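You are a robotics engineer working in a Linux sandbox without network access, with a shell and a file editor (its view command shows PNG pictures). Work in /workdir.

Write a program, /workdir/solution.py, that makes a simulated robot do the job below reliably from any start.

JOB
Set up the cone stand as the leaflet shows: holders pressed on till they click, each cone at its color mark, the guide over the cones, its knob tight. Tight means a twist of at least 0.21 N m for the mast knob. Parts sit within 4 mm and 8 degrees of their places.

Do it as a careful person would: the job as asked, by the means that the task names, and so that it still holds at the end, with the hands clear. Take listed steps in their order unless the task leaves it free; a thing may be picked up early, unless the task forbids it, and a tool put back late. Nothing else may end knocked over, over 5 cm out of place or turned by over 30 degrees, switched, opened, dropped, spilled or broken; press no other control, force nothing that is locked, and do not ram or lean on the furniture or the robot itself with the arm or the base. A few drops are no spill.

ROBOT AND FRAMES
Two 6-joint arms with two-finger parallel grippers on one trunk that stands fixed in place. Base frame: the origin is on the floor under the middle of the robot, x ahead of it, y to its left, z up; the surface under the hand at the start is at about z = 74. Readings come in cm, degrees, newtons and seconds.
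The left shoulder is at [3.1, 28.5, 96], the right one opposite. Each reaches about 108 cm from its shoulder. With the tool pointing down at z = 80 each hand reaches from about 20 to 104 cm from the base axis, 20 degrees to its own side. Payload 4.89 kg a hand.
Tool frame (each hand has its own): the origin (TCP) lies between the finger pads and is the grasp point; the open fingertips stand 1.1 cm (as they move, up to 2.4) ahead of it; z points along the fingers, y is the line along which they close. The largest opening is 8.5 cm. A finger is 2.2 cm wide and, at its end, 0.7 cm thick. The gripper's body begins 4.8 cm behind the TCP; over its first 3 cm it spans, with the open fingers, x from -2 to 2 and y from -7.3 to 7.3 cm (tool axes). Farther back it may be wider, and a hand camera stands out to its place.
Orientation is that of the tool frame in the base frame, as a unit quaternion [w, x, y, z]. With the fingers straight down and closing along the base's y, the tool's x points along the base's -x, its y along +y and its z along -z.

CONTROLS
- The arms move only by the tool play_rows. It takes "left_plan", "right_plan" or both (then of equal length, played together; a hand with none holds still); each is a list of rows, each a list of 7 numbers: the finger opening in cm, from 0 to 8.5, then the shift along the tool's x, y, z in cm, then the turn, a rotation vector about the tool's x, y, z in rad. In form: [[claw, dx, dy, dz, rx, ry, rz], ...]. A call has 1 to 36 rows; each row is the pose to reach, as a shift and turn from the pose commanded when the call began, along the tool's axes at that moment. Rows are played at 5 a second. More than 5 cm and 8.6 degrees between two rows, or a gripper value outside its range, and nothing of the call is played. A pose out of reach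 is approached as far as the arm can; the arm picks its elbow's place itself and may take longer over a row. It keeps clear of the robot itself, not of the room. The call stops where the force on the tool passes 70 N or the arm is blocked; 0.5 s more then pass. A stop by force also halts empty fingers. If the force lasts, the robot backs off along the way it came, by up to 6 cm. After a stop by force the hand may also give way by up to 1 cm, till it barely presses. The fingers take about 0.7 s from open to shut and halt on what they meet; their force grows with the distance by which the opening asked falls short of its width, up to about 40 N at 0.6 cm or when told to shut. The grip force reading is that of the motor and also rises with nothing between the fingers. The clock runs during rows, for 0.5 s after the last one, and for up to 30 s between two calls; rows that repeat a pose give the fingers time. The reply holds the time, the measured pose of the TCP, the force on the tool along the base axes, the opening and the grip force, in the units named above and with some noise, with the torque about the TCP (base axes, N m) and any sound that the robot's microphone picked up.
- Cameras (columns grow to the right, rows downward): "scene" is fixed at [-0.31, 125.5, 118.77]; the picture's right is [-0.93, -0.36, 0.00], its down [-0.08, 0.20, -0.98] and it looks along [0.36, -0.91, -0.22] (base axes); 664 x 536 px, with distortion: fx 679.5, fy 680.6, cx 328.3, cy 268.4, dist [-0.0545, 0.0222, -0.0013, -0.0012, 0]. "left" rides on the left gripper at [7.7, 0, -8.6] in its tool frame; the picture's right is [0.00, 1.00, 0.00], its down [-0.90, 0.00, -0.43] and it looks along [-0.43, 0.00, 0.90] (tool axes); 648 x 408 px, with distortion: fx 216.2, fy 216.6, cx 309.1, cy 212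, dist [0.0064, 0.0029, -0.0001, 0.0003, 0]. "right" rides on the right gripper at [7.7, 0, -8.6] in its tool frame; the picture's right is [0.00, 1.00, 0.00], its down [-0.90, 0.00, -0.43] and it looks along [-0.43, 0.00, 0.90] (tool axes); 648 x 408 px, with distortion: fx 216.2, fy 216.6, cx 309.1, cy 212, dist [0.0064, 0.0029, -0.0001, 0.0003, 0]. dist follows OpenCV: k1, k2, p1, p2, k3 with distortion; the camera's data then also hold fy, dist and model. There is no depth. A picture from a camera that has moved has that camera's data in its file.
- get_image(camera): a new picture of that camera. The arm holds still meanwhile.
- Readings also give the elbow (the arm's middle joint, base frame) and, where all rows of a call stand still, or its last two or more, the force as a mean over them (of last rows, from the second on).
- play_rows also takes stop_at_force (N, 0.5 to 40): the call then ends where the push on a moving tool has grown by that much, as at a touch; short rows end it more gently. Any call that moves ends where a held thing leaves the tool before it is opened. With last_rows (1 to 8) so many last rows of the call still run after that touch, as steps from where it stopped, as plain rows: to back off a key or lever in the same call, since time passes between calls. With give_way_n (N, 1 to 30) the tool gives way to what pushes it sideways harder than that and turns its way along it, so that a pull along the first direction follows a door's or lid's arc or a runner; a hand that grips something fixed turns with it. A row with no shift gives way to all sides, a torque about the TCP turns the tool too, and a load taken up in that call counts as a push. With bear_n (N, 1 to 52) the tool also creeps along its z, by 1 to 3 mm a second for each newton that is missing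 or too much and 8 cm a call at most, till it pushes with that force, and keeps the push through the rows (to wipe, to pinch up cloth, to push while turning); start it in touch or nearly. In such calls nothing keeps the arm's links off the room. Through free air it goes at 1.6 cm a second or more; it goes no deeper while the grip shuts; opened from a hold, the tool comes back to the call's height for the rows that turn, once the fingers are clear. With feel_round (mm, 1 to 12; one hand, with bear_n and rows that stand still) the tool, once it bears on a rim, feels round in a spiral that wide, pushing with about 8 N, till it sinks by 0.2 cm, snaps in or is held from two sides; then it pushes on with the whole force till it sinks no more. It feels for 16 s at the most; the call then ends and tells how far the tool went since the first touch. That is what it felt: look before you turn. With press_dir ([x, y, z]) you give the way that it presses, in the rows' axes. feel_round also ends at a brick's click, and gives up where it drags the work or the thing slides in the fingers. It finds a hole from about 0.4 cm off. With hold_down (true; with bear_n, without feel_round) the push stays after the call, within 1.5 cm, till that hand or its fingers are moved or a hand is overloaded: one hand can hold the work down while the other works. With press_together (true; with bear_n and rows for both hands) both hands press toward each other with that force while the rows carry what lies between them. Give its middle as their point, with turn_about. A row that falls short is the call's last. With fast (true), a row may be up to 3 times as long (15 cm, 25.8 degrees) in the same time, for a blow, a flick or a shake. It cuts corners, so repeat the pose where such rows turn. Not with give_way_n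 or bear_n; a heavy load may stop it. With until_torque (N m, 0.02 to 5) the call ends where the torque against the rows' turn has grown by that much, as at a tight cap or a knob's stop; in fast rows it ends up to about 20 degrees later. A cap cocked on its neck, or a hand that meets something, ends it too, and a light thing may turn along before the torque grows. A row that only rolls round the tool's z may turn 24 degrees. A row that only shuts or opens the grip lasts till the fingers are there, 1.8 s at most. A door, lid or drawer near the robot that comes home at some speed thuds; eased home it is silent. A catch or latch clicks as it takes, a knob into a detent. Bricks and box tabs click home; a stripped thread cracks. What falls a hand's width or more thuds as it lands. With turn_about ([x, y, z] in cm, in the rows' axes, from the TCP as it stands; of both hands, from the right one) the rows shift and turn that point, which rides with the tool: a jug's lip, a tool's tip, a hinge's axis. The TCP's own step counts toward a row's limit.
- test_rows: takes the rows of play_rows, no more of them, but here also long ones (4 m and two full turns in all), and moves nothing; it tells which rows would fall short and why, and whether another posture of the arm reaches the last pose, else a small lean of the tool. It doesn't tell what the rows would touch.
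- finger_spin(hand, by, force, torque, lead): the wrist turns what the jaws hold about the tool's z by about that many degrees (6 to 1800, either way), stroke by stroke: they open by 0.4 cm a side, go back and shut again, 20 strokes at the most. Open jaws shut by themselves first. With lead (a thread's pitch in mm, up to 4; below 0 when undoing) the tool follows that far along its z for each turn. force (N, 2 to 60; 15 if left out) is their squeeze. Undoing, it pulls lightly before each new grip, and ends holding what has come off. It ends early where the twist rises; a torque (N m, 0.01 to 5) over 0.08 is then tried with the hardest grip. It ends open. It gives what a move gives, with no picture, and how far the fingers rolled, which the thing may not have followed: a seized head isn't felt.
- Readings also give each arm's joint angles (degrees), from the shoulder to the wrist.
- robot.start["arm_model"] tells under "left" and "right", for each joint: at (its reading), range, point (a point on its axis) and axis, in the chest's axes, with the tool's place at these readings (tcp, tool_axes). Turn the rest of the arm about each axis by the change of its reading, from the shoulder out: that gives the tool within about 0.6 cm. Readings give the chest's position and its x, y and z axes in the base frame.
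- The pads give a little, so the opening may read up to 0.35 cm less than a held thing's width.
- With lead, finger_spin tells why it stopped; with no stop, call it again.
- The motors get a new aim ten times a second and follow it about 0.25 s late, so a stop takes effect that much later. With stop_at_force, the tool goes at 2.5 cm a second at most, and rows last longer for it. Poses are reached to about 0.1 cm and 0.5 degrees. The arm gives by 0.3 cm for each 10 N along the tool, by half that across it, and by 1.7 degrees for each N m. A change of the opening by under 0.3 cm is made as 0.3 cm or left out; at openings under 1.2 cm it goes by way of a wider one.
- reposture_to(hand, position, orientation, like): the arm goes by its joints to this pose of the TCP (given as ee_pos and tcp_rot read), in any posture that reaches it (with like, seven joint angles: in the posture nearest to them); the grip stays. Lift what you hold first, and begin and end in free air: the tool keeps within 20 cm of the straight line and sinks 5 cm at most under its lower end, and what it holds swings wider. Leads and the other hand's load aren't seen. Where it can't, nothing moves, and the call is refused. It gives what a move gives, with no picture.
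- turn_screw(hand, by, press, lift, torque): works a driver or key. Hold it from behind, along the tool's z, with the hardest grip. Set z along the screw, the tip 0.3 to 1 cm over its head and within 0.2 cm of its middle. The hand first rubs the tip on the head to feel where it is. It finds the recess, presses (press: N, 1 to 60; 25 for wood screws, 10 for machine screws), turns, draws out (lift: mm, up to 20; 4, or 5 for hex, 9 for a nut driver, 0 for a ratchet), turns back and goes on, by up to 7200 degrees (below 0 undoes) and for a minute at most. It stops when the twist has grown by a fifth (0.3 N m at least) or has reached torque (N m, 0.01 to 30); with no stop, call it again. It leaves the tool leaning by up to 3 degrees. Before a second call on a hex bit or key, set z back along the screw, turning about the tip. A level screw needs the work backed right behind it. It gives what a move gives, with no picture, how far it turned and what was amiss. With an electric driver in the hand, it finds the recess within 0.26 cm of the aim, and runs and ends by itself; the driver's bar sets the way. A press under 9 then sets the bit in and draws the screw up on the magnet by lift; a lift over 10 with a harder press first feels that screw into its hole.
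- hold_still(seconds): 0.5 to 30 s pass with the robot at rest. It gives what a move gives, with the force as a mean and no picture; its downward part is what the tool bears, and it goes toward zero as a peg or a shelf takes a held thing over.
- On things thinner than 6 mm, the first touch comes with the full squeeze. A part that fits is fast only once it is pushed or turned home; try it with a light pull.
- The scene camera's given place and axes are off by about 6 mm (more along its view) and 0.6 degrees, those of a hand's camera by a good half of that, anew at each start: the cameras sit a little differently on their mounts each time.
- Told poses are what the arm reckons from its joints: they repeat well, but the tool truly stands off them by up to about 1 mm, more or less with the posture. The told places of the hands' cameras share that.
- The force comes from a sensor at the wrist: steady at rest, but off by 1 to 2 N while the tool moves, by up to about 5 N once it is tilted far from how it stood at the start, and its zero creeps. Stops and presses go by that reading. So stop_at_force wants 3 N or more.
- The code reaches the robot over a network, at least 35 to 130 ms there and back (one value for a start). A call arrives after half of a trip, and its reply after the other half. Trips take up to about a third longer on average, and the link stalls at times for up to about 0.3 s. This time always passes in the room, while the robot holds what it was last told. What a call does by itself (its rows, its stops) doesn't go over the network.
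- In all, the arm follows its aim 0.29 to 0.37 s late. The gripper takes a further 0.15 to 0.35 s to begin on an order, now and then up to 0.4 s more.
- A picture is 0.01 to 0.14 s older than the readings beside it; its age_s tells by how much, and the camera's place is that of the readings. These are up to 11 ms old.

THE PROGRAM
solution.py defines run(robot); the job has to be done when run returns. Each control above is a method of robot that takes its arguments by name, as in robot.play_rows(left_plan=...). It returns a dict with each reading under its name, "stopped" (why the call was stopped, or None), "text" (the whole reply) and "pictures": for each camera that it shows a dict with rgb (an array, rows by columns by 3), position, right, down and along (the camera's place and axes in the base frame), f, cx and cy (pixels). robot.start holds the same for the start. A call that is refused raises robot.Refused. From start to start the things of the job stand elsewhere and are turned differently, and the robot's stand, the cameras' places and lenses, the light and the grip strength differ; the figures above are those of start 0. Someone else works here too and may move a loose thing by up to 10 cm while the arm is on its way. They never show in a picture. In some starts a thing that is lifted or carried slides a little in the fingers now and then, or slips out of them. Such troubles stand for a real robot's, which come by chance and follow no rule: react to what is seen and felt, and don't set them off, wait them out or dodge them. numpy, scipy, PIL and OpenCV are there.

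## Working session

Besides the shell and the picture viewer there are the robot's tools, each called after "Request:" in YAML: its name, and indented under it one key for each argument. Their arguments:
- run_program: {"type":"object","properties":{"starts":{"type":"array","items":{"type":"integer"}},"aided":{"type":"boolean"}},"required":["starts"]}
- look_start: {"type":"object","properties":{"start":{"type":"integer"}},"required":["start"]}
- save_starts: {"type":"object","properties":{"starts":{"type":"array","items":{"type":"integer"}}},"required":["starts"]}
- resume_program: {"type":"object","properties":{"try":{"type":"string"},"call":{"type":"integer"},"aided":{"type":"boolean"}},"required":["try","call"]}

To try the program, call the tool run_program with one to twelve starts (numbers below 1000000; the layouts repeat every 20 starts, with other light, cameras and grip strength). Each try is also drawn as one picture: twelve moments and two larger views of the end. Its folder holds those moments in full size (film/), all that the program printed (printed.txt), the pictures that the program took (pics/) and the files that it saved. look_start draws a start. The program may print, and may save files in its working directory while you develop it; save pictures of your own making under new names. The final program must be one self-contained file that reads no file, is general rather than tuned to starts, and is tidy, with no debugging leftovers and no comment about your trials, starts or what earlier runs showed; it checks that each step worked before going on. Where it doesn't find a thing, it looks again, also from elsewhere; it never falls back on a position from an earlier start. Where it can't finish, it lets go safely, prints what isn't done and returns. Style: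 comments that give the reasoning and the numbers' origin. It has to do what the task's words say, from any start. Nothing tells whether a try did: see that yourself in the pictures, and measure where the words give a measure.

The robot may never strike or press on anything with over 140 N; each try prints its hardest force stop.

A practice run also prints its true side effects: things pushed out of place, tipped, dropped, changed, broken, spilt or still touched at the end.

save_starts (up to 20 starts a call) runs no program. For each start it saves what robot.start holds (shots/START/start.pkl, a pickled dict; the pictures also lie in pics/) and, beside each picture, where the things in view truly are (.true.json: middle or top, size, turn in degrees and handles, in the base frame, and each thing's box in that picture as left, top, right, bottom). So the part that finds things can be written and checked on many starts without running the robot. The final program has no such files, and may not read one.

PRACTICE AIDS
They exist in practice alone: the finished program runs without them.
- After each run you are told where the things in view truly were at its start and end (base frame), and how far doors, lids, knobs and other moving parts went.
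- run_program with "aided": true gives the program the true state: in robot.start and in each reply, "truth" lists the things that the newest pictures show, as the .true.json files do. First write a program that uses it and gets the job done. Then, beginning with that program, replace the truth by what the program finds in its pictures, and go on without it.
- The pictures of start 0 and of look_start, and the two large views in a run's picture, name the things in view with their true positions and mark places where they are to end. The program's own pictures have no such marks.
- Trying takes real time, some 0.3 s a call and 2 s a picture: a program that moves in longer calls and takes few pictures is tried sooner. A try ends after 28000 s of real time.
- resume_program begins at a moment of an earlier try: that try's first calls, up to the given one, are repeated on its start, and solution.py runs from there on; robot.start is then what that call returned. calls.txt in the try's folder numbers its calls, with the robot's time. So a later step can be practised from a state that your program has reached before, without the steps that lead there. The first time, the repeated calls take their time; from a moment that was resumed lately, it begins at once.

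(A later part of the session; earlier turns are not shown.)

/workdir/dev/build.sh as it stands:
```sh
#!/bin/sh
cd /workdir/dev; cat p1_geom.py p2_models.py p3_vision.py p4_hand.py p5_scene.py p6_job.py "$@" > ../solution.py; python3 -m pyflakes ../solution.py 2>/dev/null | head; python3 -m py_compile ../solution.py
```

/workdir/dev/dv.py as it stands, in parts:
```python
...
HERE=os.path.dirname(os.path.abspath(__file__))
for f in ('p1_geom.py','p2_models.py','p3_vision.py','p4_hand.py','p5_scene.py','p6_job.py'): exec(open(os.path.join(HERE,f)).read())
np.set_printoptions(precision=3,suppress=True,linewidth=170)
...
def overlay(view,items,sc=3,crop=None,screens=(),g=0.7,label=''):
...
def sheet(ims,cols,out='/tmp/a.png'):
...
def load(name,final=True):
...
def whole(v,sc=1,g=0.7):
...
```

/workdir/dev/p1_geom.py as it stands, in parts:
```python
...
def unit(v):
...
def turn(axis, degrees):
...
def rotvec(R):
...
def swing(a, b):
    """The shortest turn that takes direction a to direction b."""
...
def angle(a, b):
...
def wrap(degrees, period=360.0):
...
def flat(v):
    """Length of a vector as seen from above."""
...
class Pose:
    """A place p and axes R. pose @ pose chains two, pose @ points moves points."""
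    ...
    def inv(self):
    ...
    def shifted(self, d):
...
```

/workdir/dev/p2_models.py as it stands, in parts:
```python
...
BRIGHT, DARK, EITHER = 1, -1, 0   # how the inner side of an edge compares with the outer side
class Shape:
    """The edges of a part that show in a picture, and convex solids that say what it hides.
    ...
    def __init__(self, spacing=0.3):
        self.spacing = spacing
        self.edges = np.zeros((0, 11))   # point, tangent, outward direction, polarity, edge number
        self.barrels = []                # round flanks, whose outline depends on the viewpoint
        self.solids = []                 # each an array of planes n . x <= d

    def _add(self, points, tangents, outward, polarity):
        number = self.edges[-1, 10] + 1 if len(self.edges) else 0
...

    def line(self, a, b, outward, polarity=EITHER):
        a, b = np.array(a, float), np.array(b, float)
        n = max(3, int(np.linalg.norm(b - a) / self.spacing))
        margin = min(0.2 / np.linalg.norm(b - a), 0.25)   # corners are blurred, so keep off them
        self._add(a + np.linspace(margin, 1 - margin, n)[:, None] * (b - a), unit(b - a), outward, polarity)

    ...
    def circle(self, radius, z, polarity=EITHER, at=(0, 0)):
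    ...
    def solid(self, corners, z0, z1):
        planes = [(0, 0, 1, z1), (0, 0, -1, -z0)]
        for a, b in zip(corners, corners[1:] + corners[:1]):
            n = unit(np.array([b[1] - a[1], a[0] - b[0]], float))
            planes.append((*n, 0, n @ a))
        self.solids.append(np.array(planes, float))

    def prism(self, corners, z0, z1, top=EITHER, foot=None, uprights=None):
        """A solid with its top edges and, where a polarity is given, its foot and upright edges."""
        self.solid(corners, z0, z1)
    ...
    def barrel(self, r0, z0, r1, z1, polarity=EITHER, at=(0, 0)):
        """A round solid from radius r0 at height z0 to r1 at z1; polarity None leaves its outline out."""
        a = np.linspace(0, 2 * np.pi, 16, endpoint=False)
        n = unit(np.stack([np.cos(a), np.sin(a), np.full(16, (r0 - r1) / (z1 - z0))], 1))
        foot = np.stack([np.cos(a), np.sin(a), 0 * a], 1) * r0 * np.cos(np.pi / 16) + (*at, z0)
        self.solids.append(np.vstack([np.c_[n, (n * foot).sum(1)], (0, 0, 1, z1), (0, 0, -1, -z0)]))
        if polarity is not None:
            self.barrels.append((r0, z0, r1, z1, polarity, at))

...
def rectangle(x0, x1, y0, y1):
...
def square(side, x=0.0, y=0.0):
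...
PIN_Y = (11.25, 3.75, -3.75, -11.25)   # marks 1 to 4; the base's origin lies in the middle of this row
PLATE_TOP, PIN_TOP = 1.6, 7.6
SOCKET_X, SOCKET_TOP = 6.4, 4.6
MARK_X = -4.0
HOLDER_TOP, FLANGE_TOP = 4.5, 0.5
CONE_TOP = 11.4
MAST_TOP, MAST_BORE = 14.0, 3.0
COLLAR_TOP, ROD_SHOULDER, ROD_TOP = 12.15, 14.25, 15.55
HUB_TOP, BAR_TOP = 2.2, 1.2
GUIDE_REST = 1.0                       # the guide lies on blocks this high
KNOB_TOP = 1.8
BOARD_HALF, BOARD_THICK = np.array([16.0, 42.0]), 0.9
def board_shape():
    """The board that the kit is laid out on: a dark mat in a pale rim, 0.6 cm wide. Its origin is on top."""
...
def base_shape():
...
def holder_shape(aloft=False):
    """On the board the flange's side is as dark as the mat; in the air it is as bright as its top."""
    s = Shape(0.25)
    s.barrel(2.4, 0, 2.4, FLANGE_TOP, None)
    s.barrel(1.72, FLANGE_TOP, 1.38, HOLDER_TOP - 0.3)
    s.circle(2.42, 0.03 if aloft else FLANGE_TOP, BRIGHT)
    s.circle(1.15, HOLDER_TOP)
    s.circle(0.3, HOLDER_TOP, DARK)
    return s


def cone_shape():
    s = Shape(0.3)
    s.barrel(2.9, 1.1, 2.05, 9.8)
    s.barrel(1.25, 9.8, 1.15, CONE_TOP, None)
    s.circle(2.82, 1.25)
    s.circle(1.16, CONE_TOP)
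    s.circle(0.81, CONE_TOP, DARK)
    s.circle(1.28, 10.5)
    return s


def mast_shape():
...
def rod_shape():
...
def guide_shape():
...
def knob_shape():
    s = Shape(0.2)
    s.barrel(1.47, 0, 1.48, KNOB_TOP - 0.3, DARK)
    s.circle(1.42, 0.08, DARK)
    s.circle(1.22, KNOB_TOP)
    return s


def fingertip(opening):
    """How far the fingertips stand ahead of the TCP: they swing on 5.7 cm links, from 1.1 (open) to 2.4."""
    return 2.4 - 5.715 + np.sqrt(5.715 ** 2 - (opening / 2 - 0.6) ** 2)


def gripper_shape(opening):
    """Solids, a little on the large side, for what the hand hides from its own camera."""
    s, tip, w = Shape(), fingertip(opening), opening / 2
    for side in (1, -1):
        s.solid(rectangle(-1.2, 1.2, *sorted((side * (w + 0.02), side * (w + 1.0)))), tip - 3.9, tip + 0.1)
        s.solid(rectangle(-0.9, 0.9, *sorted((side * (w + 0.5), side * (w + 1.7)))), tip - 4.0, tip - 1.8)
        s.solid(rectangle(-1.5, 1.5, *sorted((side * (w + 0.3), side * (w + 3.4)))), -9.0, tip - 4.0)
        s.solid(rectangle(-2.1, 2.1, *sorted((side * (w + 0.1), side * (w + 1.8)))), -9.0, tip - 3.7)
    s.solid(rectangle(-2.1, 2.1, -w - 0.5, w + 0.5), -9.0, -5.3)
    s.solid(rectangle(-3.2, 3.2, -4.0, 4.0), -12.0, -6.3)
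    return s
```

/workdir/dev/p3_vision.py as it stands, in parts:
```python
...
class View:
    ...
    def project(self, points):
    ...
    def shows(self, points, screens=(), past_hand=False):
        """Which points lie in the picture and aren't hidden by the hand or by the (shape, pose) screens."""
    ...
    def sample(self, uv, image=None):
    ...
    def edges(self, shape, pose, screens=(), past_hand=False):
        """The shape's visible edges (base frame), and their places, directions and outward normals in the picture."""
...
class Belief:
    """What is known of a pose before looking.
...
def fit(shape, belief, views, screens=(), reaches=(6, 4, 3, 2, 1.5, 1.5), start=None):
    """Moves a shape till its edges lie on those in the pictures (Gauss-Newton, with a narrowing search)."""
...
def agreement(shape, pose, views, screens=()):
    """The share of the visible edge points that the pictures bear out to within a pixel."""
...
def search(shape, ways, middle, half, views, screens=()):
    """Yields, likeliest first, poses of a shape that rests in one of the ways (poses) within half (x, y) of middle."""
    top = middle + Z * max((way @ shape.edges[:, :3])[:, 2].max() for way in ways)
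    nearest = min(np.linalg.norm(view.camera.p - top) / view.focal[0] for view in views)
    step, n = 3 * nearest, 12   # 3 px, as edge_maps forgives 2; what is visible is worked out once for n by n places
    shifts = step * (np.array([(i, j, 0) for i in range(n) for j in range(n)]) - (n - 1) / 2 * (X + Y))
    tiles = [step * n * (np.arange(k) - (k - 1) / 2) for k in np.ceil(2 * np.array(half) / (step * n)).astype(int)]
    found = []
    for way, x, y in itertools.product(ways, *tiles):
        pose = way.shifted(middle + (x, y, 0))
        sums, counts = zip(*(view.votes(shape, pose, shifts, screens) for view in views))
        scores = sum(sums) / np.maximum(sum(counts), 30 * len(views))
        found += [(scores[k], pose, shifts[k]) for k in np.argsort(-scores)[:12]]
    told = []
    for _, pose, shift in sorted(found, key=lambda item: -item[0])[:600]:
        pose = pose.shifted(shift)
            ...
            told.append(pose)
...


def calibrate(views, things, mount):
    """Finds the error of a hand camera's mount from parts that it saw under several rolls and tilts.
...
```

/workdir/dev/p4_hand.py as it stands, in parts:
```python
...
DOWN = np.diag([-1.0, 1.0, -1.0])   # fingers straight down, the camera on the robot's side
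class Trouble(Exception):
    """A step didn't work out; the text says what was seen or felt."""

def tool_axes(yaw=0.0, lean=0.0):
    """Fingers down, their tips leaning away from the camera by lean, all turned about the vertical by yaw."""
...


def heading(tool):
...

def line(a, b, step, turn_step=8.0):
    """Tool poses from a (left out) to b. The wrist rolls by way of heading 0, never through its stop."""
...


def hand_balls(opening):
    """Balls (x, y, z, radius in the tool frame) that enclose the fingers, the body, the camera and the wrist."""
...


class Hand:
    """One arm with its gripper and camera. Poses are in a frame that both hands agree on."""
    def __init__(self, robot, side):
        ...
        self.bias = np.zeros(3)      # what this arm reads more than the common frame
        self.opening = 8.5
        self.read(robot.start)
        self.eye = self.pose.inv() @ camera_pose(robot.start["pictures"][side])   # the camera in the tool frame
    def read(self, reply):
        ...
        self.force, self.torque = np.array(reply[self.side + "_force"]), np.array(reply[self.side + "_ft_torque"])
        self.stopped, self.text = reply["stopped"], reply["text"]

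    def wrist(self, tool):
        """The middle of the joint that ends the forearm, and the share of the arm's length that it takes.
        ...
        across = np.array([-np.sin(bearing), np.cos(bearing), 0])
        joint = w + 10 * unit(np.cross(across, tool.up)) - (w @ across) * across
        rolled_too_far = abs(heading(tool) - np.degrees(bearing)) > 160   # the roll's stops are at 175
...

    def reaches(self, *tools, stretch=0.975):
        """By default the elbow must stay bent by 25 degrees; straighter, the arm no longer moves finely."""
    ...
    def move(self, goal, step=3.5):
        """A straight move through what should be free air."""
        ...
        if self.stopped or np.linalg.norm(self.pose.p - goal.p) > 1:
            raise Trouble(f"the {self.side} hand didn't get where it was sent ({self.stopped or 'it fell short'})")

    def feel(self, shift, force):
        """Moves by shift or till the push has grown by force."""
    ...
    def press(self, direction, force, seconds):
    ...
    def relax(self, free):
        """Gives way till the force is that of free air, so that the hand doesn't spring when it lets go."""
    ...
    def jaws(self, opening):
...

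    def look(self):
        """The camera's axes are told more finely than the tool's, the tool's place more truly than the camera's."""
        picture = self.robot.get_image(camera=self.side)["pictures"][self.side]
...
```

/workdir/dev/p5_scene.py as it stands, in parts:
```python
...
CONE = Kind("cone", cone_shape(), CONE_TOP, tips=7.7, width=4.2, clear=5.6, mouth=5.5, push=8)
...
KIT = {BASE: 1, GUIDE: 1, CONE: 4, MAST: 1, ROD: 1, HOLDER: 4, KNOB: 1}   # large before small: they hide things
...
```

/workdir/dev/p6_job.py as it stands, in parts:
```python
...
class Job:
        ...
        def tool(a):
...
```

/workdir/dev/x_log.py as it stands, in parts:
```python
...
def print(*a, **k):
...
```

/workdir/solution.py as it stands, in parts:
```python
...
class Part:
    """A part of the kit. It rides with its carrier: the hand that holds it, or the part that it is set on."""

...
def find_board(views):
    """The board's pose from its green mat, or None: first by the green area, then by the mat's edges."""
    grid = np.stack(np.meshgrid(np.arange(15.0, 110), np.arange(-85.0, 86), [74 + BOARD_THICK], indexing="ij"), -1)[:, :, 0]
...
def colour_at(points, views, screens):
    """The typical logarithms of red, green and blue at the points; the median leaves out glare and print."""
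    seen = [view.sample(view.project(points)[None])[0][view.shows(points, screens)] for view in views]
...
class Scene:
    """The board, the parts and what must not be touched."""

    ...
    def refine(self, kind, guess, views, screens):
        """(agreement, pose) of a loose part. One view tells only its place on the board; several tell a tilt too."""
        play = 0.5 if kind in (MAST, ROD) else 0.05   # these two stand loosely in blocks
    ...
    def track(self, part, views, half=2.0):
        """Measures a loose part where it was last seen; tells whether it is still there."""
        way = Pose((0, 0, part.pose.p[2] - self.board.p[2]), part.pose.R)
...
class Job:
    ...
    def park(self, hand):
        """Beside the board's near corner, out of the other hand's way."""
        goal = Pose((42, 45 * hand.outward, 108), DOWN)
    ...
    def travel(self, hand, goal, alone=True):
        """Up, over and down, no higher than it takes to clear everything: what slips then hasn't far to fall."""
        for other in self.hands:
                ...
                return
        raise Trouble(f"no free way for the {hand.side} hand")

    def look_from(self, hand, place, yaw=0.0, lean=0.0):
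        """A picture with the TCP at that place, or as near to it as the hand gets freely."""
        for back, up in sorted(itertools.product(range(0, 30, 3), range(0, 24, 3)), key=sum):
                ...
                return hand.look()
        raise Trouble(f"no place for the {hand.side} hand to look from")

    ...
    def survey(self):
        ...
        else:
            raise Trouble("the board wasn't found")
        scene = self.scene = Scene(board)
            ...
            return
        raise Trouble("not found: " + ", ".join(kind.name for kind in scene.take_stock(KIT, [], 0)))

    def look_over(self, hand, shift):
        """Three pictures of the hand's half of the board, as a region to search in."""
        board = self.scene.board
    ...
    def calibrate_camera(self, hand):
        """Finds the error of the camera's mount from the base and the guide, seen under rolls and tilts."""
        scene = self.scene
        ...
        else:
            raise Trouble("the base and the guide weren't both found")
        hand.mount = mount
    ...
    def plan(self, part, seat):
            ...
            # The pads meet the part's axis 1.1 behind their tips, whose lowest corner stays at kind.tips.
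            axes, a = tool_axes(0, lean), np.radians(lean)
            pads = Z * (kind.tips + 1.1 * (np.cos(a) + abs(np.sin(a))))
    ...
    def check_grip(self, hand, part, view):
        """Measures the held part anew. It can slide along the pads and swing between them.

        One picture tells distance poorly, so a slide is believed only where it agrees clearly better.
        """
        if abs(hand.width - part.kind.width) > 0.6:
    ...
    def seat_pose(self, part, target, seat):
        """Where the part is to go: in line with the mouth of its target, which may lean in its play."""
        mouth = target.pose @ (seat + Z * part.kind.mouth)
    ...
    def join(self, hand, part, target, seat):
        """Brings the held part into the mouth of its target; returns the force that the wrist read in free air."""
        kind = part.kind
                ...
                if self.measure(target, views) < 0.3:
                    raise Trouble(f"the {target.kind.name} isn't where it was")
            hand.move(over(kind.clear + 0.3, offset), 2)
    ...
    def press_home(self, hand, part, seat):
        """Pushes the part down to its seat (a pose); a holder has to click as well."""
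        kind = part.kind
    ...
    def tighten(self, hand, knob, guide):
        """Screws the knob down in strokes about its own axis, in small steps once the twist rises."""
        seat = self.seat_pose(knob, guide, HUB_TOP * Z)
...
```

```bash
cd /workdir/runs; grep -A32 "MOUNT guide" 021_start6/printed.txt | cut -c1-180; grep -B8 -A3 -m1 "TROUBLE While fitting the cone" 021_start7/printed.txt | cut -c1-250
```

```text
MOUNT guide [65.458 -3.986 75.967]
   track guide 0.89 [65.467 -4.232 75.97 ] 0.8 0.0 82
   plan guide right 0.99 heading 1 lean 10
   track guide 0.89 [65.448 -4.2   75.96 ] 0.8 0.0 82
   track guide 0.91 [65.466 -4.171 75.958] 0.8 0.0 84
   grip 0.83 pad [0.019 0.012 0.006] foot [0.019 0.012 0.006] rot [0.002 0.005 0.022] w 2.81 88
   grip 0.83 pad [0.02  0.014 0.015] foot [0.023 0.014 0.015] rot [0.012 0.091 0.023] w 2.81 88
   measure base 0.63 moved [ 0.018  0.016 -0.003] top [76.391 -4.009 82.493] yaw 0.4 tilt 0.0 88
   second try mast 0.0 0.43
   measure mast 0.43 moved [-0.646 -0.472 -0.012] top [80.284 -6.325 90.232] yaw 9.7 tilt 10.9 88
   second try rod 0.31 0.31
   measure rod 0.31 moved [0.073 0.095 0.016] top [ 79.339  -6.911 102.738] yaw 7.7 tilt 6.6 88
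   peck 0 sunk 1.0 off [0.008 0.024] [ 0.6  0.5 -0.2] None
   press 8 left [ 0.001  0.078 -3.309] [ 0.3  0.3 -0.4] False
   measure base 0.65 moved [-0.021  0.033 -0.001] top [76.37  -3.975 82.492] yaw 0.5 tilt 0.0 89
   second try mast 0.38 0.62
   measure mast 0.62 moved [0.648 0.437 0.01 ] top [82.261 -4.046 90.482] yaw 1.6 tilt 2.1 89
   second try rod 0.33 0.61
   measure rod 0.61 moved [-0.01  -0.1    0.018] top [ 82.617  -3.98  103.038] yaw 0.4 tilt 0.7 89
   second try guide 0.12 0.27
   measure guide 0.27 moved [-0.573 -0.223 -0.027] top [ 81.821  -4.242 101.803] yaw 0.5 tilt 4.9 89
SNAP mount knob call 327
MOUNT knob [ 67.802 -22.801  74.974]
   track knob 0.73 [ 67.922 -22.706  74.975] 0.2 0.0 90
   plan knob right 1.23 heading 0 lean 10
   track knob 0.78 [ 67.806 -22.783  74.969] 0.2 0.0 90
   track knob 0.8 [ 67.809 -22.762  74.963] 0.2 0.0 92
   grip 0.75 pad [-0.001  0.     0.003] foot [-0.001  0.     0.003] rot [-0.015  0.008  0.017] w 2.99 96
   grip 0.83 pad [-0.071  0.     0.064] foot [-0.029  0.001  0.055] rot [-0.029  1.809  0.038] w 2.99 96
   measure base 0.64 moved [ 0.027 -0.04  -0.006] top [76.396 -4.016 82.486] yaw 0.4 tilt 0.0 96
   measure mast 0.79 moved [-0.075 -0.001  0.003] top [82.665 -3.985 90.488] yaw 0.1 tilt 0.3 96
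   measure rod 0.76 moved [-0.096  0.035 -0.002] top [ 82.694  -4.003 103.038] yaw -0.5 tilt 0.1 96
   second try guide 0.17 0.14
   measure base 0.77 moved [ 0.012 -0.002 -0.003] top [76.813 11.27  82.431] yaw -0.4 tilt 0.0 61
   measure cone 0.86 moved [-0.    -0.008  0.016] top [76.837  7.556 88.346] yaw -0.4 tilt 0.3 61
SNAP mount cone call 225
MOUNT cone [67.534 50.096 74.887]
   track cone 0.9 [67.533 50.088 74.891] -0.4 0.0 62
   plan cone left 0.48 heading 0 lean 0
   track cone 0.88 [67.534 50.116 74.891] -0.4 0.0 62
   track cone 0.87 [67.54  50.115 74.896] -0.4 0.0 64
TROUBLE While fitting the cone: the left hand didn't get where it was sent (stopped in row 5 (left hand): the held thing left the tool; the commanded pose is now the measured one).
SNAP recover cone call 237
SNAP mount cone call 239
MOUNT cone [67.515 50.099 74.866]
```

```bash
cd /workdir/dev; sed -n 233,241p ../runs/021_start7/calls.txt; cat > t7.py <<'EOF'
exec(open('dv.py').read())
V=load('021_start7'); W=load('021_start6'); U=load('021_start2')
for i in (65,66,67): print(V[i].tag,V[i].tool.p)
for i in (59,60): print(U[i].tag,U[i].tool.p)
sheet([whole(V[i]) for i in (65,66,68,69)]+[whole(W[i]) for i in (86,88)],2)
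EOF
python3 t7.py
```

```text
233 389.9 s play_rows
234 389.9 s get_image
235 392.6 s play_rows
236 392.7 s get_image
237 395.0 s play_rows
238 397.4 s play_rows
239 397.4 s get_image
240 398.9 s play_rows
241 399.0 s get_image
pick<mount [67.53 50.13 84.76]
recover<g [67.53 50.15 98.76]
look_from<locate [67.5  57.08 97.3 ]
pick<mount [70.24 34.53 84.9 ]
recover<g [70.15 34.6  94.84]
```

View /tmp/a.png

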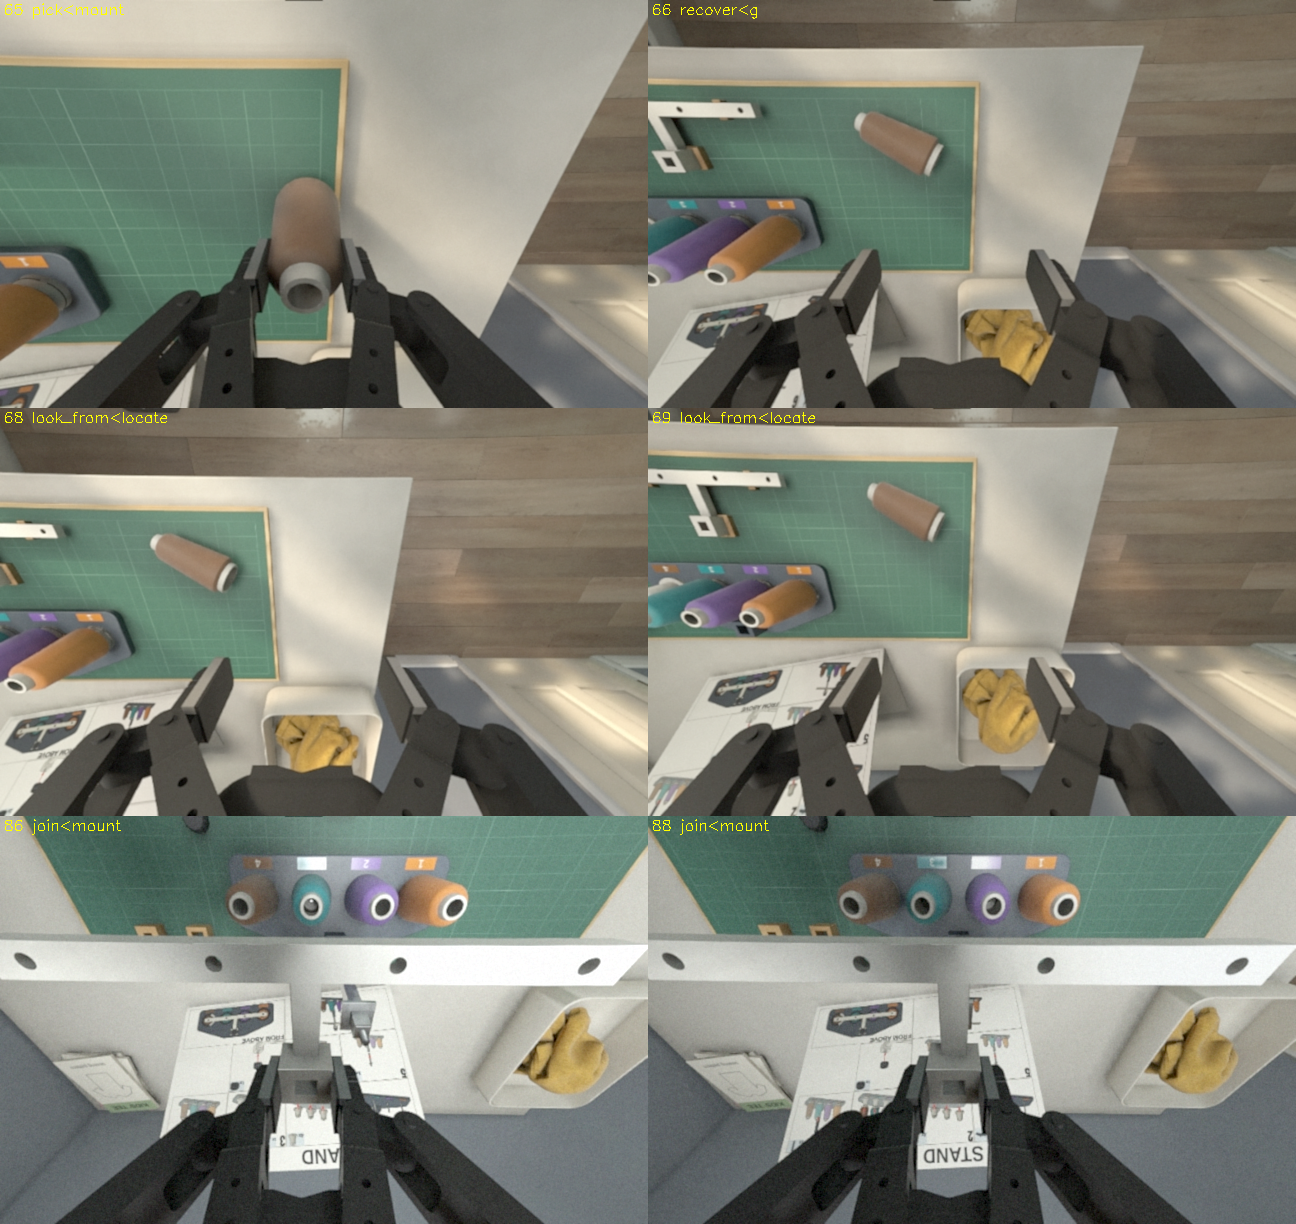

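```bash
cd /workdir/dev; for s in 1 2 3 4 6 7; do echo "start $s"; grep "stock" ../runs/021_start$s/printed.txt | awk '{printf "%s/%s/%s(%s) ", $2,$3,$4,$NF} END {print ""}'; done; cat > t7.py <<'EOF'
exec(open('dv.py').read())
V=load('021_start7'); W=V[66:72]
R=turn(Z,-115)@turn(Y,95.6); g=Pose(np.array([63.4,42.4,77.3])-R@[0,0,5.7],R)
p=fit(CONE.shape,Belief(g,(1,1,1,10,10,10)),W,reaches=(12,8,6,4,3,2,2)); print(p.p,p@(0,0,5.7),p.tilt,agreement(CONE.shape,p,W))
sheet([overlay(v,[(CONE.shape,p)],6,(660,560)) for v in W[:3]],3)
EOF
python3 t7.py
```

```text
start 1
base/0/0.68(0) base/0/0.51(0) base/0/0.5(0) guide/0/0.72(0) guide/0/0.57(0) guide/0/0.5(0) base/0/0.75(0) guide/0/0.72(0) cone/0/0.94(0) cone/0/0.9(0) cone/0/0.9(0) cone/0/0.85(0) mast/0/0.64(0) mast/0/0.46(0) mast/0/0.46(0) rod/0/0.58(0) holder/0/0.83(0) holder/0/0.81(0) holder/0/0.8(0) holder/0/0.57(21) knob/0/0.72(0) 
start 2
base/0/0.73(0) base/0/0.45(0) guide/0/0.71(0) base/0/0.72(0) base/0/0.53(0) base/0/0.52(0) guide/0/0.74(0) cone/0/0.88(0) cone/0/0.87(0) cone/0/0.87(0) cone/0/0.87(0) cone/0/0.82(0) mast/0/0.76(0) mast/0/0.54(0) mast/0/0.47(0) rod/0/0.74(0) holder/0/0.9(0) holder/0/0.88(0) holder/0/0.87(0) holder/0/0.78(0) holder/0/0.69(0) knob/0/0.86(0) 
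start 3
base/0/0.75(0) guide/0/0.65(0) guide/0/0.52(0) base/0/0.55(0) guide/0/0.6(0) cone/0/0.9(0) cone/0/0.87(0) cone/0/0.86(0) cone/0/0.73(0) mast/0/0.65(0) mast/0/0.53(1) mast/0/0.52(1) mast/0/0.52(1) rod/0/0.72(1) holder/0/0.84(0) holder/0/0.82(0) holder/0/0.81(0) holder/0/0.7(0) knob/0/0.74(0) 
start 4
base/0/0.78(0) base/0/0.46(0) guide/0/0.77(0) base/0/0.79(0) base/0/0.45(0) guide/0/0.75(0) guide/0/0.53(0) cone/0/0.91(0) cone/0/0.89(0) cone/0/0.88(0) cone/0/0.81(0) cone/0/0.81(0) mast/0/0.69(0) mast/0/0.48(0) mast/0/0.47(0) mast/0/0.46(0) mast/0/0.46(3) mast/0/0.45(0) rod/0/0.67(0) holder/0/0.88(0) holder/0/0.82(0) holder/0/0.82(0) holder/0/0.78(0) holder/0/0.5(0) knob/0/0.74(0) 
start 6
base/0/0.62(0) base/0/0.47(0) base/0/0.46(0) guide/0/0.64(0) base/0/0.74(0) guide/0/0.74(0) guide/0/0.58(0) guide/0/0.56(0) guide/0/0.5(0) cone/0/0.88(0) cone/0/0.88(0) cone/0/0.87(0) cone/0/0.86(0) cone/0/0.58(0) mast/0/0.69(0) mast/0/0.52(0) mast/0/0.5(0) mast/0/0.49(0) rod/0/0.71(0) holder/0/0.83(0) holder/0/0.83(0) holder/0/0.73(0) holder/0/0.5(0) knob/0/0.82(0) holder/1/0.66(19) holder/1/0.64(17) 
start 7
base/0/0.64(0) base/0/0.46(0) base/0/0.46(0) guide/0/0.64(0) guide/0/0.52(0) base/0/0.64(0) base/0/0.45(0) guide/0/0.68(0) cone/0/0.9(0) cone/0/0.86(0) cone/0/0.83(0) cone/0/0.76(0) mast/0/0.65(0) mast/0/0.47(0) mast/0/0.46(0) mast/0/0.46(1) mast/0/0.45(1) rod/0/0.67(0) holder/0/0.85(0) holder/0/0.8(0) holder/0/0.76(0) knob/0/0.75(0) holder/1/0.65(20) holder/1/0.52(15) 
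[66.091 47.489 77.669] [63.478 42.44  77.257] 94.14446537438647 0.9117604764440217
```

View /tmp/a.png

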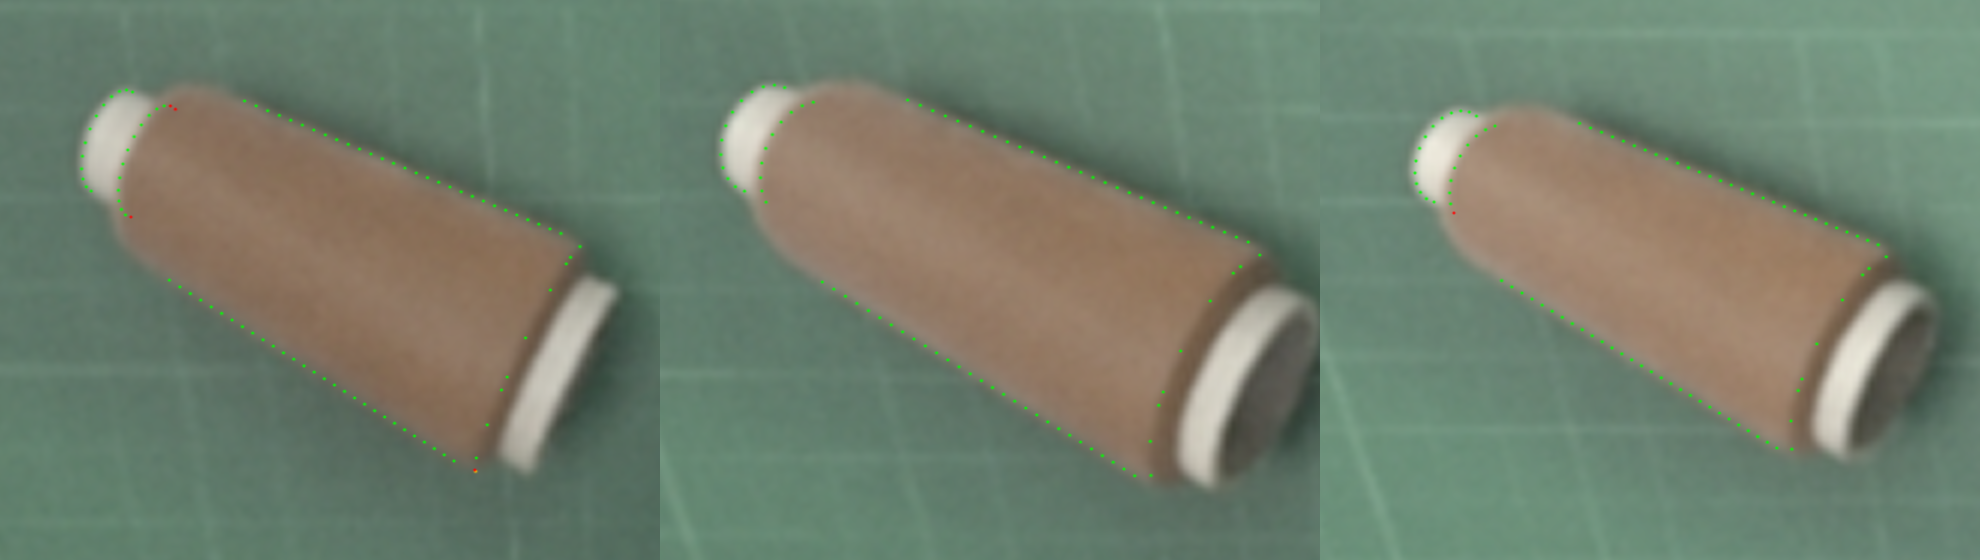

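```bash
cd /workdir/dev; cp -r . ../dev_bak1; python3 - <<'EOF'
s=open('p2_models.py').read()
s=s.replace('''        self.solids = []                 # each an array of planes n . x <= d
''','''        self.solids = []                 # each an array of planes n . x <= d
        self.hull = np.zeros((0, 3))     # points about 1.5 cm apart along the solids' borders
''')
s=s.replace('''            planes.append((*n, 0, n @ a))
        self.solids.append(np.array(planes, float))
''','''            planes.append((*n, 0, n @ a))
            for ends in (((*a, z0), (*b, z0)), ((*a, z1), (*b, z1)), ((*a, z0), (*a, z1))):
                self._border(*np.array(ends, float))
        self.solids.append(np.array(planes, float))
''')
s=s.replace('''    def line(self, a, b, outward''','''    def _border(self, a, b):
        self.hull = np.unique(np.vstack([self.hull, np.linspace(a, b, 2 + int(np.linalg.norm(b - a) / 1.5))]), axis=0)

    def line(self, a, b, outward''')
s=s.replace('''        if polarity is not None:
            self.barrels''','''        for out in np.stack([np.cos(a), np.sin(a), 0 * a], 1)[::2]:
            self._border(out * r0 + (*at, z0), out * r1 + (*at, z1))
        if polarity is not None:
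            self.barrels''')
s=s.replace('''    s.barrel(2.9, 1.1, 2.05, 9.8)
''','''    s.barrel(2.25, 0, 2.2, 1.1, None)
    s.barrel(2.9, 1.1, 2.05, 9.8)
''')
s=s.replace('''    s.barrel(1.72, FLANGE_TOP, 1.38, HOLDER_TOP - 0.3)
''','''    s.barrel(1.72, FLANGE_TOP, 1.38, HOLDER_TOP - 0.3)
    s.barrel(1.38, HOLDER_TOP - 0.3, 1.15, HOLDER_TOP, None)
''')
s=s.replace('''    s.circle(1.42, 0.08, DARK)
''','''    s.barrel(1.48, KNOB_TOP - 0.3, 1.22, KNOB_TOP, None)
    s.circle(1.42, 0.08, DARK)
''')
s=s.replace('''def fingertip(''','''def stand_shape(corners, z0, z1):
    s = Shape()
    s.solid(corners, z0, z1)
    return s


def fingertip(''')
s=s.replace('''    """Solids, a little on the large side, for what the hand hides from its own camera."""''','''    """Solids for what the hand hides from its own camera; on the large side, as edges close to it mislead."""''')
s=s.replace("sorted((side * (w + 0.02), side * (w + 1.0)))","sorted((side * (w - 0.12), side * (w + 1.0)))")
open('p2_models.py','w').write(s)

s=open('p3_vision.py').read()
s=s.replace("top = middle + Z * max((way @ shape.edges[:, :3])[:, 2].max() for way in ways)","top = middle + Z * max((way @ shape.hull)[:, 2].max() for way in ways)")
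open('p3_vision.py','w').write(s)

s=open('p4_hand.py').read()
a=s.index("        joint = w + 10"); b=s.index("    def reaches(")
s=s[:a]+'''        link = unit(np.cross(across, tool.up))
        joint = w + 10 * link - (w @ across) * across
        rolled_too_far = angle(link, tool.R[:, 0]) > 160   # the roll's stops are at 175
        return self.shoulder + joint, np.inf if rolled_too_far else np.linalg.norm(joint) / 81.7

'''+s[b:]
open('p4_hand.py','w').write(s)
EOF
cat > t8.py <<'EOF'
exec(open('dv.py').read())
class FakeRobot:
    def __init__(s,d): s.start=d
d=pickle.load(open('../shots/0/start.pkl','rb'))
for side in('left','right'):
    h=Hand(FakeRobot(d),side); m=d['arm_model'][side]; print(m['range'],m['at'])
    for hd in (0,100,150,170,-150,-170): print(hd,h.wrist(Pose((60,h.outward*15,90),tool_axes(hd)))[1],end='; ')
    print()
for k in KIT: print(k.name,len(k.shape.hull))
EOF
python3 t8.py; python3 - <<'EOF'
import json,glob
for s in range(20):
    th={}
    for c in ['scene','left','right']:
        for t in json.load(open(f'/workdir/shots/{s}/pics/000_{c}.true.json'))['things']: th[t['name']]=t
    b=th['cone stand board']
    print(s,b['centre'][:2],[(n,t['centre'],t['size']) for n,t in th.items() if 'cone' not in n and 'mast' not in n and 'guide' not in n])
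EOF
```

```text
[[-170.0, 170.0], [-95.0, 112.0], [0.0, 0.0], [2.0, 164.0], [-66.0, 273.0], [-170.0, 170.0], [-175.0, 175.0]] [12.29, 5.06, 0.0, 102.58, 107.65, 89.97, 12.27]
0 0.6380321820928023; 100 0.6380321820928023; 150 inf; 170 inf; -150 0.6380321820928023; -170 0.6380321820928023; 
[[-170.0, 170.0], [-95.0, 112.0], [0.0, 0.0], [2.0, 164.0], [-66.0, 273.0], [-170.0, 170.0], [-175.0, 175.0]] [-9.96, 3.26, 0.0, 93.95, 97.29, 90.17, -9.94]
0 0.6381374273807233; 100 0.6381374273807233; 150 0.6381374273807233; 170 0.6381374273807233; -150 inf; -170 inf; 
base 308
guide 120
cone 96
mast 52
rod 76
holder 56
knob 32
0 [56.0, 6.6] []
1 [56.3, 1.9] []
2 [66.4, 12.9] []
3 [61.3, -2.5] []
4 [51.2, 10.2] []
5 [56.2, 12.8] []
6 [71.5, -4.0] []
7 [72.0, 11.3] []
8 [56.8, 3.7] []
9 [65.9, -1.5] []
10 [71.1, -0.1] []
11 [66.4, 5.3] []
12 [56.5, 11.0] []
13 [66.2, 9.6] []
14 [56.3, -6.5] []
15 [71.5, 6.0] []
16 [71.5, 6.0] []
17 [61.8, 11.0] []
18 [71.5, 11.0] []
19 [71.1, -0.4] []
```

```bash
cd /workdir/dev; python3 - <<'EOF'
s=open('p4_hand.py').read()
s=s.replace("rolled_too_far = angle(link, tool.R[:, 0]) > 160   # the roll's stops are at 175","rolled_too_far = max(angle(link, tool.R[:, 0]), abs(heading(tool) - np.degrees(bearing))) > 160   # stops: 175")
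s=s.replace('''        self.stopped, self.text = reply["stopped"], reply["text"]
''','''        self.stopped = reply["stopped"]
        self.clicked |= "snap" in reply["text"] or "click" in reply["text"]
''')
s=s.replace('''        self.opening = 8.5
''','''        self.opening = 8.5           # as asked; width is as measured
        self.clicked = False         # whether a click was heard since this was last cleared
''')
s=s.replace('''            raise Trouble(f"the {self.side} hand didn't get where it was sent ({self.stopped or 'it fell short'})")''',
'''            raise Trouble(self.stopped.split(";")[0] if self.stopped else f"the {self.side} hand fell short")''')
s=s.replace('''    def look(self):
''','''    def wait(self, seconds):
        self.read(self.robot.hold_still(seconds=seconds))

    def look(self):
''')
open('p4_hand.py','w').write(s)
EOF
cat > p5_scene.py <<'EOF'
# ---------------------------------------------------------------- what is where

@dataclass(eq=False)
class Kind:
    name: str
    shape: Shape
    top: float             # its height
    period: int = 0        # the turn after which it looks and fits the same; 0 for round parts
    rest: float = 0.0      # how far over the board it is laid out
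    lying: float = 90.0    # its tilt when it lies on its side
    tips: float = 0.0      # how far over its foot the fingertips go
    width: float = 0.0     # its width between the fingers there
    foot: float = 0.0      # its width at the foot, if it can stand on its head and be gripped there
    clear: float = 0.0     # how far over its seat it is free of what it goes on
    mouth: float = 0.0     # how far over its seat it stops if it misses
    push: float = 0.0      # N that bring it home
    aloft: Shape = None    # its shape in the air, where that differs

    @property
    def turns(self):
        return [Pose(R=turn(Z, a)) for a in range(0, 360, self.period or 15)]

    def resting(self, tilt, bearing, height=0.0):
        """A pose in which it rests that high over the origin, its top tilted towards the bearing."""
        R = turn(Z, bearing) @ turn(Y, tilt)
        return Pose(-R[:, 2] * (1, 1, 0) * self.top / 2 + Z * (height - (self.shape.hull @ R[2]).min()), R)


BASE = Kind("base", base_shape(), PIN_TOP, 360)
# A holder slides down its pin with up to 14 N and clicks at about 25 N; the other fits are loose.
HOLDER = Kind("holder", holder_shape(), HOLDER_TOP, lying=105, tips=1.3, width=3.2, foot=4.8,
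              clear=6.0, mouth=6.0, push=28, aloft=holder_shape(aloft=True))
CONE = Kind("cone", cone_shape(), CONE_TOP, lying=95, tips=7.7, width=4.25, clear=5.6, mouth=5.5, push=8)
MAST = Kind("mast", mast_shape(), MAST_TOP, 90, tips=10.7, width=1.8, clear=3.0, mouth=3.0, push=20)
ROD = Kind("rod", rod_shape(), ROD_TOP, 90, lying=86.5, tips=12.45, width=1.2, clear=3.0, mouth=3.0, push=20)
GUIDE = Kind("guide", guide_shape(), HUB_TOP, 360, GUIDE_REST, tips=0.3, width=2.8, clear=3.4, mouth=2.1, push=8)
KNOB = Kind("knob", knob_shape(), KNOB_TOP, tips=0.35, width=2.95, foot=2.95, clear=1.2, mouth=1.2)
KIT = {BASE: 1, GUIDE: 1, CONE: 4, MAST: 1, ROD: 1, HOLDER: 4, KNOB: 1}   # large before small: they hide things
BOARD = board_shape()
# Agreement: right fits mostly reach 0.6 to 0.9, wrong ones stay under 0.55 and bare board under 0.3.
GOOD, FAIR, FAINT = 0.6, 0.45, 0.33


class Part:
    """A part of the kit. It rides with its carrier: the hand that holds it, or the part that it is set on."""

    def __init__(self, kind):
        self.kind, self.carrier, self.local = kind, None, Pose()
        self.lost = True     # it has to be looked for
        self.colour = None
        self.home = None     # where it was last picked up
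        self.seat = None     # once it is mounted: its place on its carrier, without the play

    @property
    def pose(self):
        return self.carrier.pose @ self.local if self.carrier else self.local

    @property
    def middle(self):
        return self.pose @ (0, 0, self.kind.top / 2)

    def put(self, pose, carrier=None):
        self.carrier, self.local, self.lost = carrier, carrier.pose.inv() @ pose if carrier else pose, False

    def lose(self):
        self.put(self.pose)
        self.lost = True

    def stack(self):
        """Itself and the parts that it rests on."""
        return [self] + (self.carrier.stack() if isinstance(self.carrier, Part) else [])


def find_board(views):
    """The board's pose from its green mat, or None: first by the green area, then by the mat's edges."""
    grid = np.stack(np.meshgrid(np.arange(15.0, 110), np.arange(-85.0, 86), [74 + BOARD_THICK], indexing="ij"), -1)[:, :, 0]
    votes = np.zeros(grid.shape[:2], np.float32)
    for view in views:
        green, light = (view.rgb[..., 1] + 3) / (view.rgb[..., 0] + 3), view.rgb.sum(2)
        green /= np.median(green[light >= np.percentile(light, 80)])   # the pale table tells the colour cast
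        seen = view.shows(grid.reshape(-1, 3)).reshape(votes.shape)
        votes += seen * np.where(view.sample(view.project(grid), green) > 1.25, 1, -0.5)
    share = cv2.blur(votes, tuple(int(2 * half) - 1 for half in BOARD_HALF[::-1]), borderType=cv2.BORDER_CONSTANT)
    middle = grid[np.unravel_index(share.argmax(), share.shape)]
    ways = [Pose(R=turn(Z, a)) for a in np.arange(-12, 12.1, 1.5)]
    pose = fit(BOARD, Belief(next(search(BOARD, ways, middle, (2, 2), views)), (1, 1, 0.05, 0.05, 0.05, 1)), views)
    return pose if share.max() > 0.2 and agreement(BOARD, pose, views) > 0.2 else None


def resting_ways(kind, doubt):
    """Poses on the board in which a part may rest: as laid out (doubt 0), or in ever rarer ways (1 to 3)."""
    def around(tilts, step, height=0.0):
        return [kind.resting(tilt, a, height) for tilt in tilts for a in np.arange(0, 360, step)]

    if kind.period == 360:   # flat things: askew, or slid off their blocks
        return [[kind.resting(0, a, kind.rest) for a in (-3, 0, 3)],
                [kind.resting(0, a, z) for a in range(-45, 46, 3) for z in {0, kind.rest}],
                around([0], 3, kind.rest / 2), []][doubt]
    step = 8 if kind.top > 10 else 15   # so that its ends are never more than half a cm off
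    return [[Pose()],
            [Pose((0, 0, z), turn(Z, a)) for z in (0, -BOARD_THICK) for a in range(0, kind.period or 1, 15)]
            + around([17, 33] if kind.top < 10 else [8], 45, -0.6),   # with one side off the board's rim
            around([kind.lying], step) + [kind.resting(180, 0)] * bool(kind.foot),
            around([kind.lying], step, PLATE_TOP) + around([25, 50, 72, 112], 2 * step)][doubt]   # on or against something


def colour_at(points, views, screens):
    """The typical logarithms of red, green and blue at the points; the median leaves out glare and print."""
    seen = [view.sample(view.project(points)[None])[0][view.shows(points, screens)] for view in views]
    seen = np.vstack(seen)
    return np.log(np.median(seen, 0) + 5) if len(seen) else None


def best(scored):
    return max(scored, key=lambda item: item[0])


class Scene:
    """The board, the parts and what must not be touched."""

    def __init__(self, board):
        self.board = board
        self.parts = [Part(kind) for kind, count in KIT.items() for _ in range(count)]
        self.blocks = {}      # (shape, pose) of the wooden blocks that some kinds are laid out on
        self.room = Shape()   # in the board's frame: the table, and the leaflet, which leans back behind the board
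        self.room.solid(square(300), -10, -BOARD_THICK)
        self.room.solids.append(np.array([(-0.894, 0, 0.447, -15.6), (0, 0, 1, 27), (0, 1, 0, 32), (0, -1, 0, 32)]))

    def all(self, kind):
        return [part for part in self.parts if part.kind is kind]

    def one(self, kind):
        return self.all(kind)[0]

    def loose(self, kind):
        return [part for part in self.all(kind) if not part.carrier]

    def known(self, but=None):
        """The parts whose places are known, but for one and what rides on it."""
        return [part for part in self.parts if not any(under.lost or under is but for under in part.stack())]

    def screens(self, but=None):
        """(shape, pose) of all that may hide or hinder something."""
        return [(part.kind.shape, part.pose) for part in self.known(but)] + list(self.blocks.values())

    def gap(self, points, but=None):
        return np.min([shape.gap(pose.inv() @ points) for shape, pose in self.screens(but)] + [np.full(len(points), 99)], 0)

    def clearance(self, hand, tools, opening, part=None, grip=None):
        """The least gaps to the ground and to all but part, of the hand at these poses, with part at grip if given."""
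        balls = hand_balls(opening)
        if grip:
            balls = np.vstack([balls, np.pad(grip @ part.kind.shape.hull, ((0, 0), (0, 1)))])
        points = np.vstack([np.vstack([tool @ balls[:, :3], hand.wrist(tool)[0]]) for tool in tools])
        radii = np.tile(np.append(balls[:, 3], 8), len(tools))
        ground = min((shape.gap(self.board.inv() @ points) - radii).min() for shape in (BOARD, self.room))
        return ground, (self.gap(points, part) - radii).min()

    def is_free(self, kind, pose, but=None):
        """Whether a part could be there without sharing room with another, or with the table or the leaflet."""
        points = pose @ np.vstack([kind.shape.hull, np.outer((0.25, 0.5, 0.75), Z * kind.top)])
        others = [(part.kind.shape, part.pose) for part in self.known(but)]
        return all(shape.gap(at.inv() @ points).min() > -0.5 for shape, at in [(self.room, self.board), *others])

    def refine(self, kind, guess, views, screens):
        """(agreement, pose) of a loose part. One view tells only its place on the board; several tell a tilt too."""
        play = 0.5 if kind in (MAST, ROD) else 0.05   # these two stand loosely in their blocks
        guesses, fits = [guess], []
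        if len(views) > 1:
            pose = fit(kind.shape, Belief(guess, (1, 1, 0.5, 10, 10, 5), pivot=Z * kind.top / 2), views, screens)
            fits.append((agreement(kind.shape, pose, views, screens) - 0.06, pose))   # level, unless clearly not
            heights = self.board.p[2] + np.array([kind.rest, 0, -BOARD_THICK, PLATE_TOP])
            level = Pose((*pose.p[:2], heights[np.abs(heights - pose.p[2]).argmin()]), turn(Z, pose.yaw))
            guesses = [level] * (pose.tilt < 40)
        for guess in guesses:
            pose = fit(kind.shape, Belief(guess, (1, 1, 0.02, play, play, 4)), views, screens)
            fits.append((agreement(kind.shape, pose, views, screens), pose))
        return best(fits)

    def candidates(self, kind, ways, middle, half, views, count, but=None):
        """(agreement, pose) of what looks like a part of that kind and isn't one of the known parts."""
        screens, middle = self.screens(but), np.append(middle[:2], self.board.p[2])
        guesses = (pose for pose in search(kind.shape, ways, middle, half, views, screens) if self.is_free(kind, pose, but))
        found = [self.refine(kind, guess, views, screens) for guess in itertools.islice(guesses, count)]
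        return [(score, pose) for score, pose in found if score > FAINT and self.is_free(kind, pose, but)]

    def take_stock(self, kinds, regions, doubts=4):
        """Looks for the lost parts of these kinds; a region is (middle, half, views). Tells whether all were found.

        A fair fit is accepted only after all the ways of resting have failed to give a good one.
        """
        found = {kind: [] for kind in kinds}
        for doubt, kind in itertools.product(range(doubts + 1), kinds):
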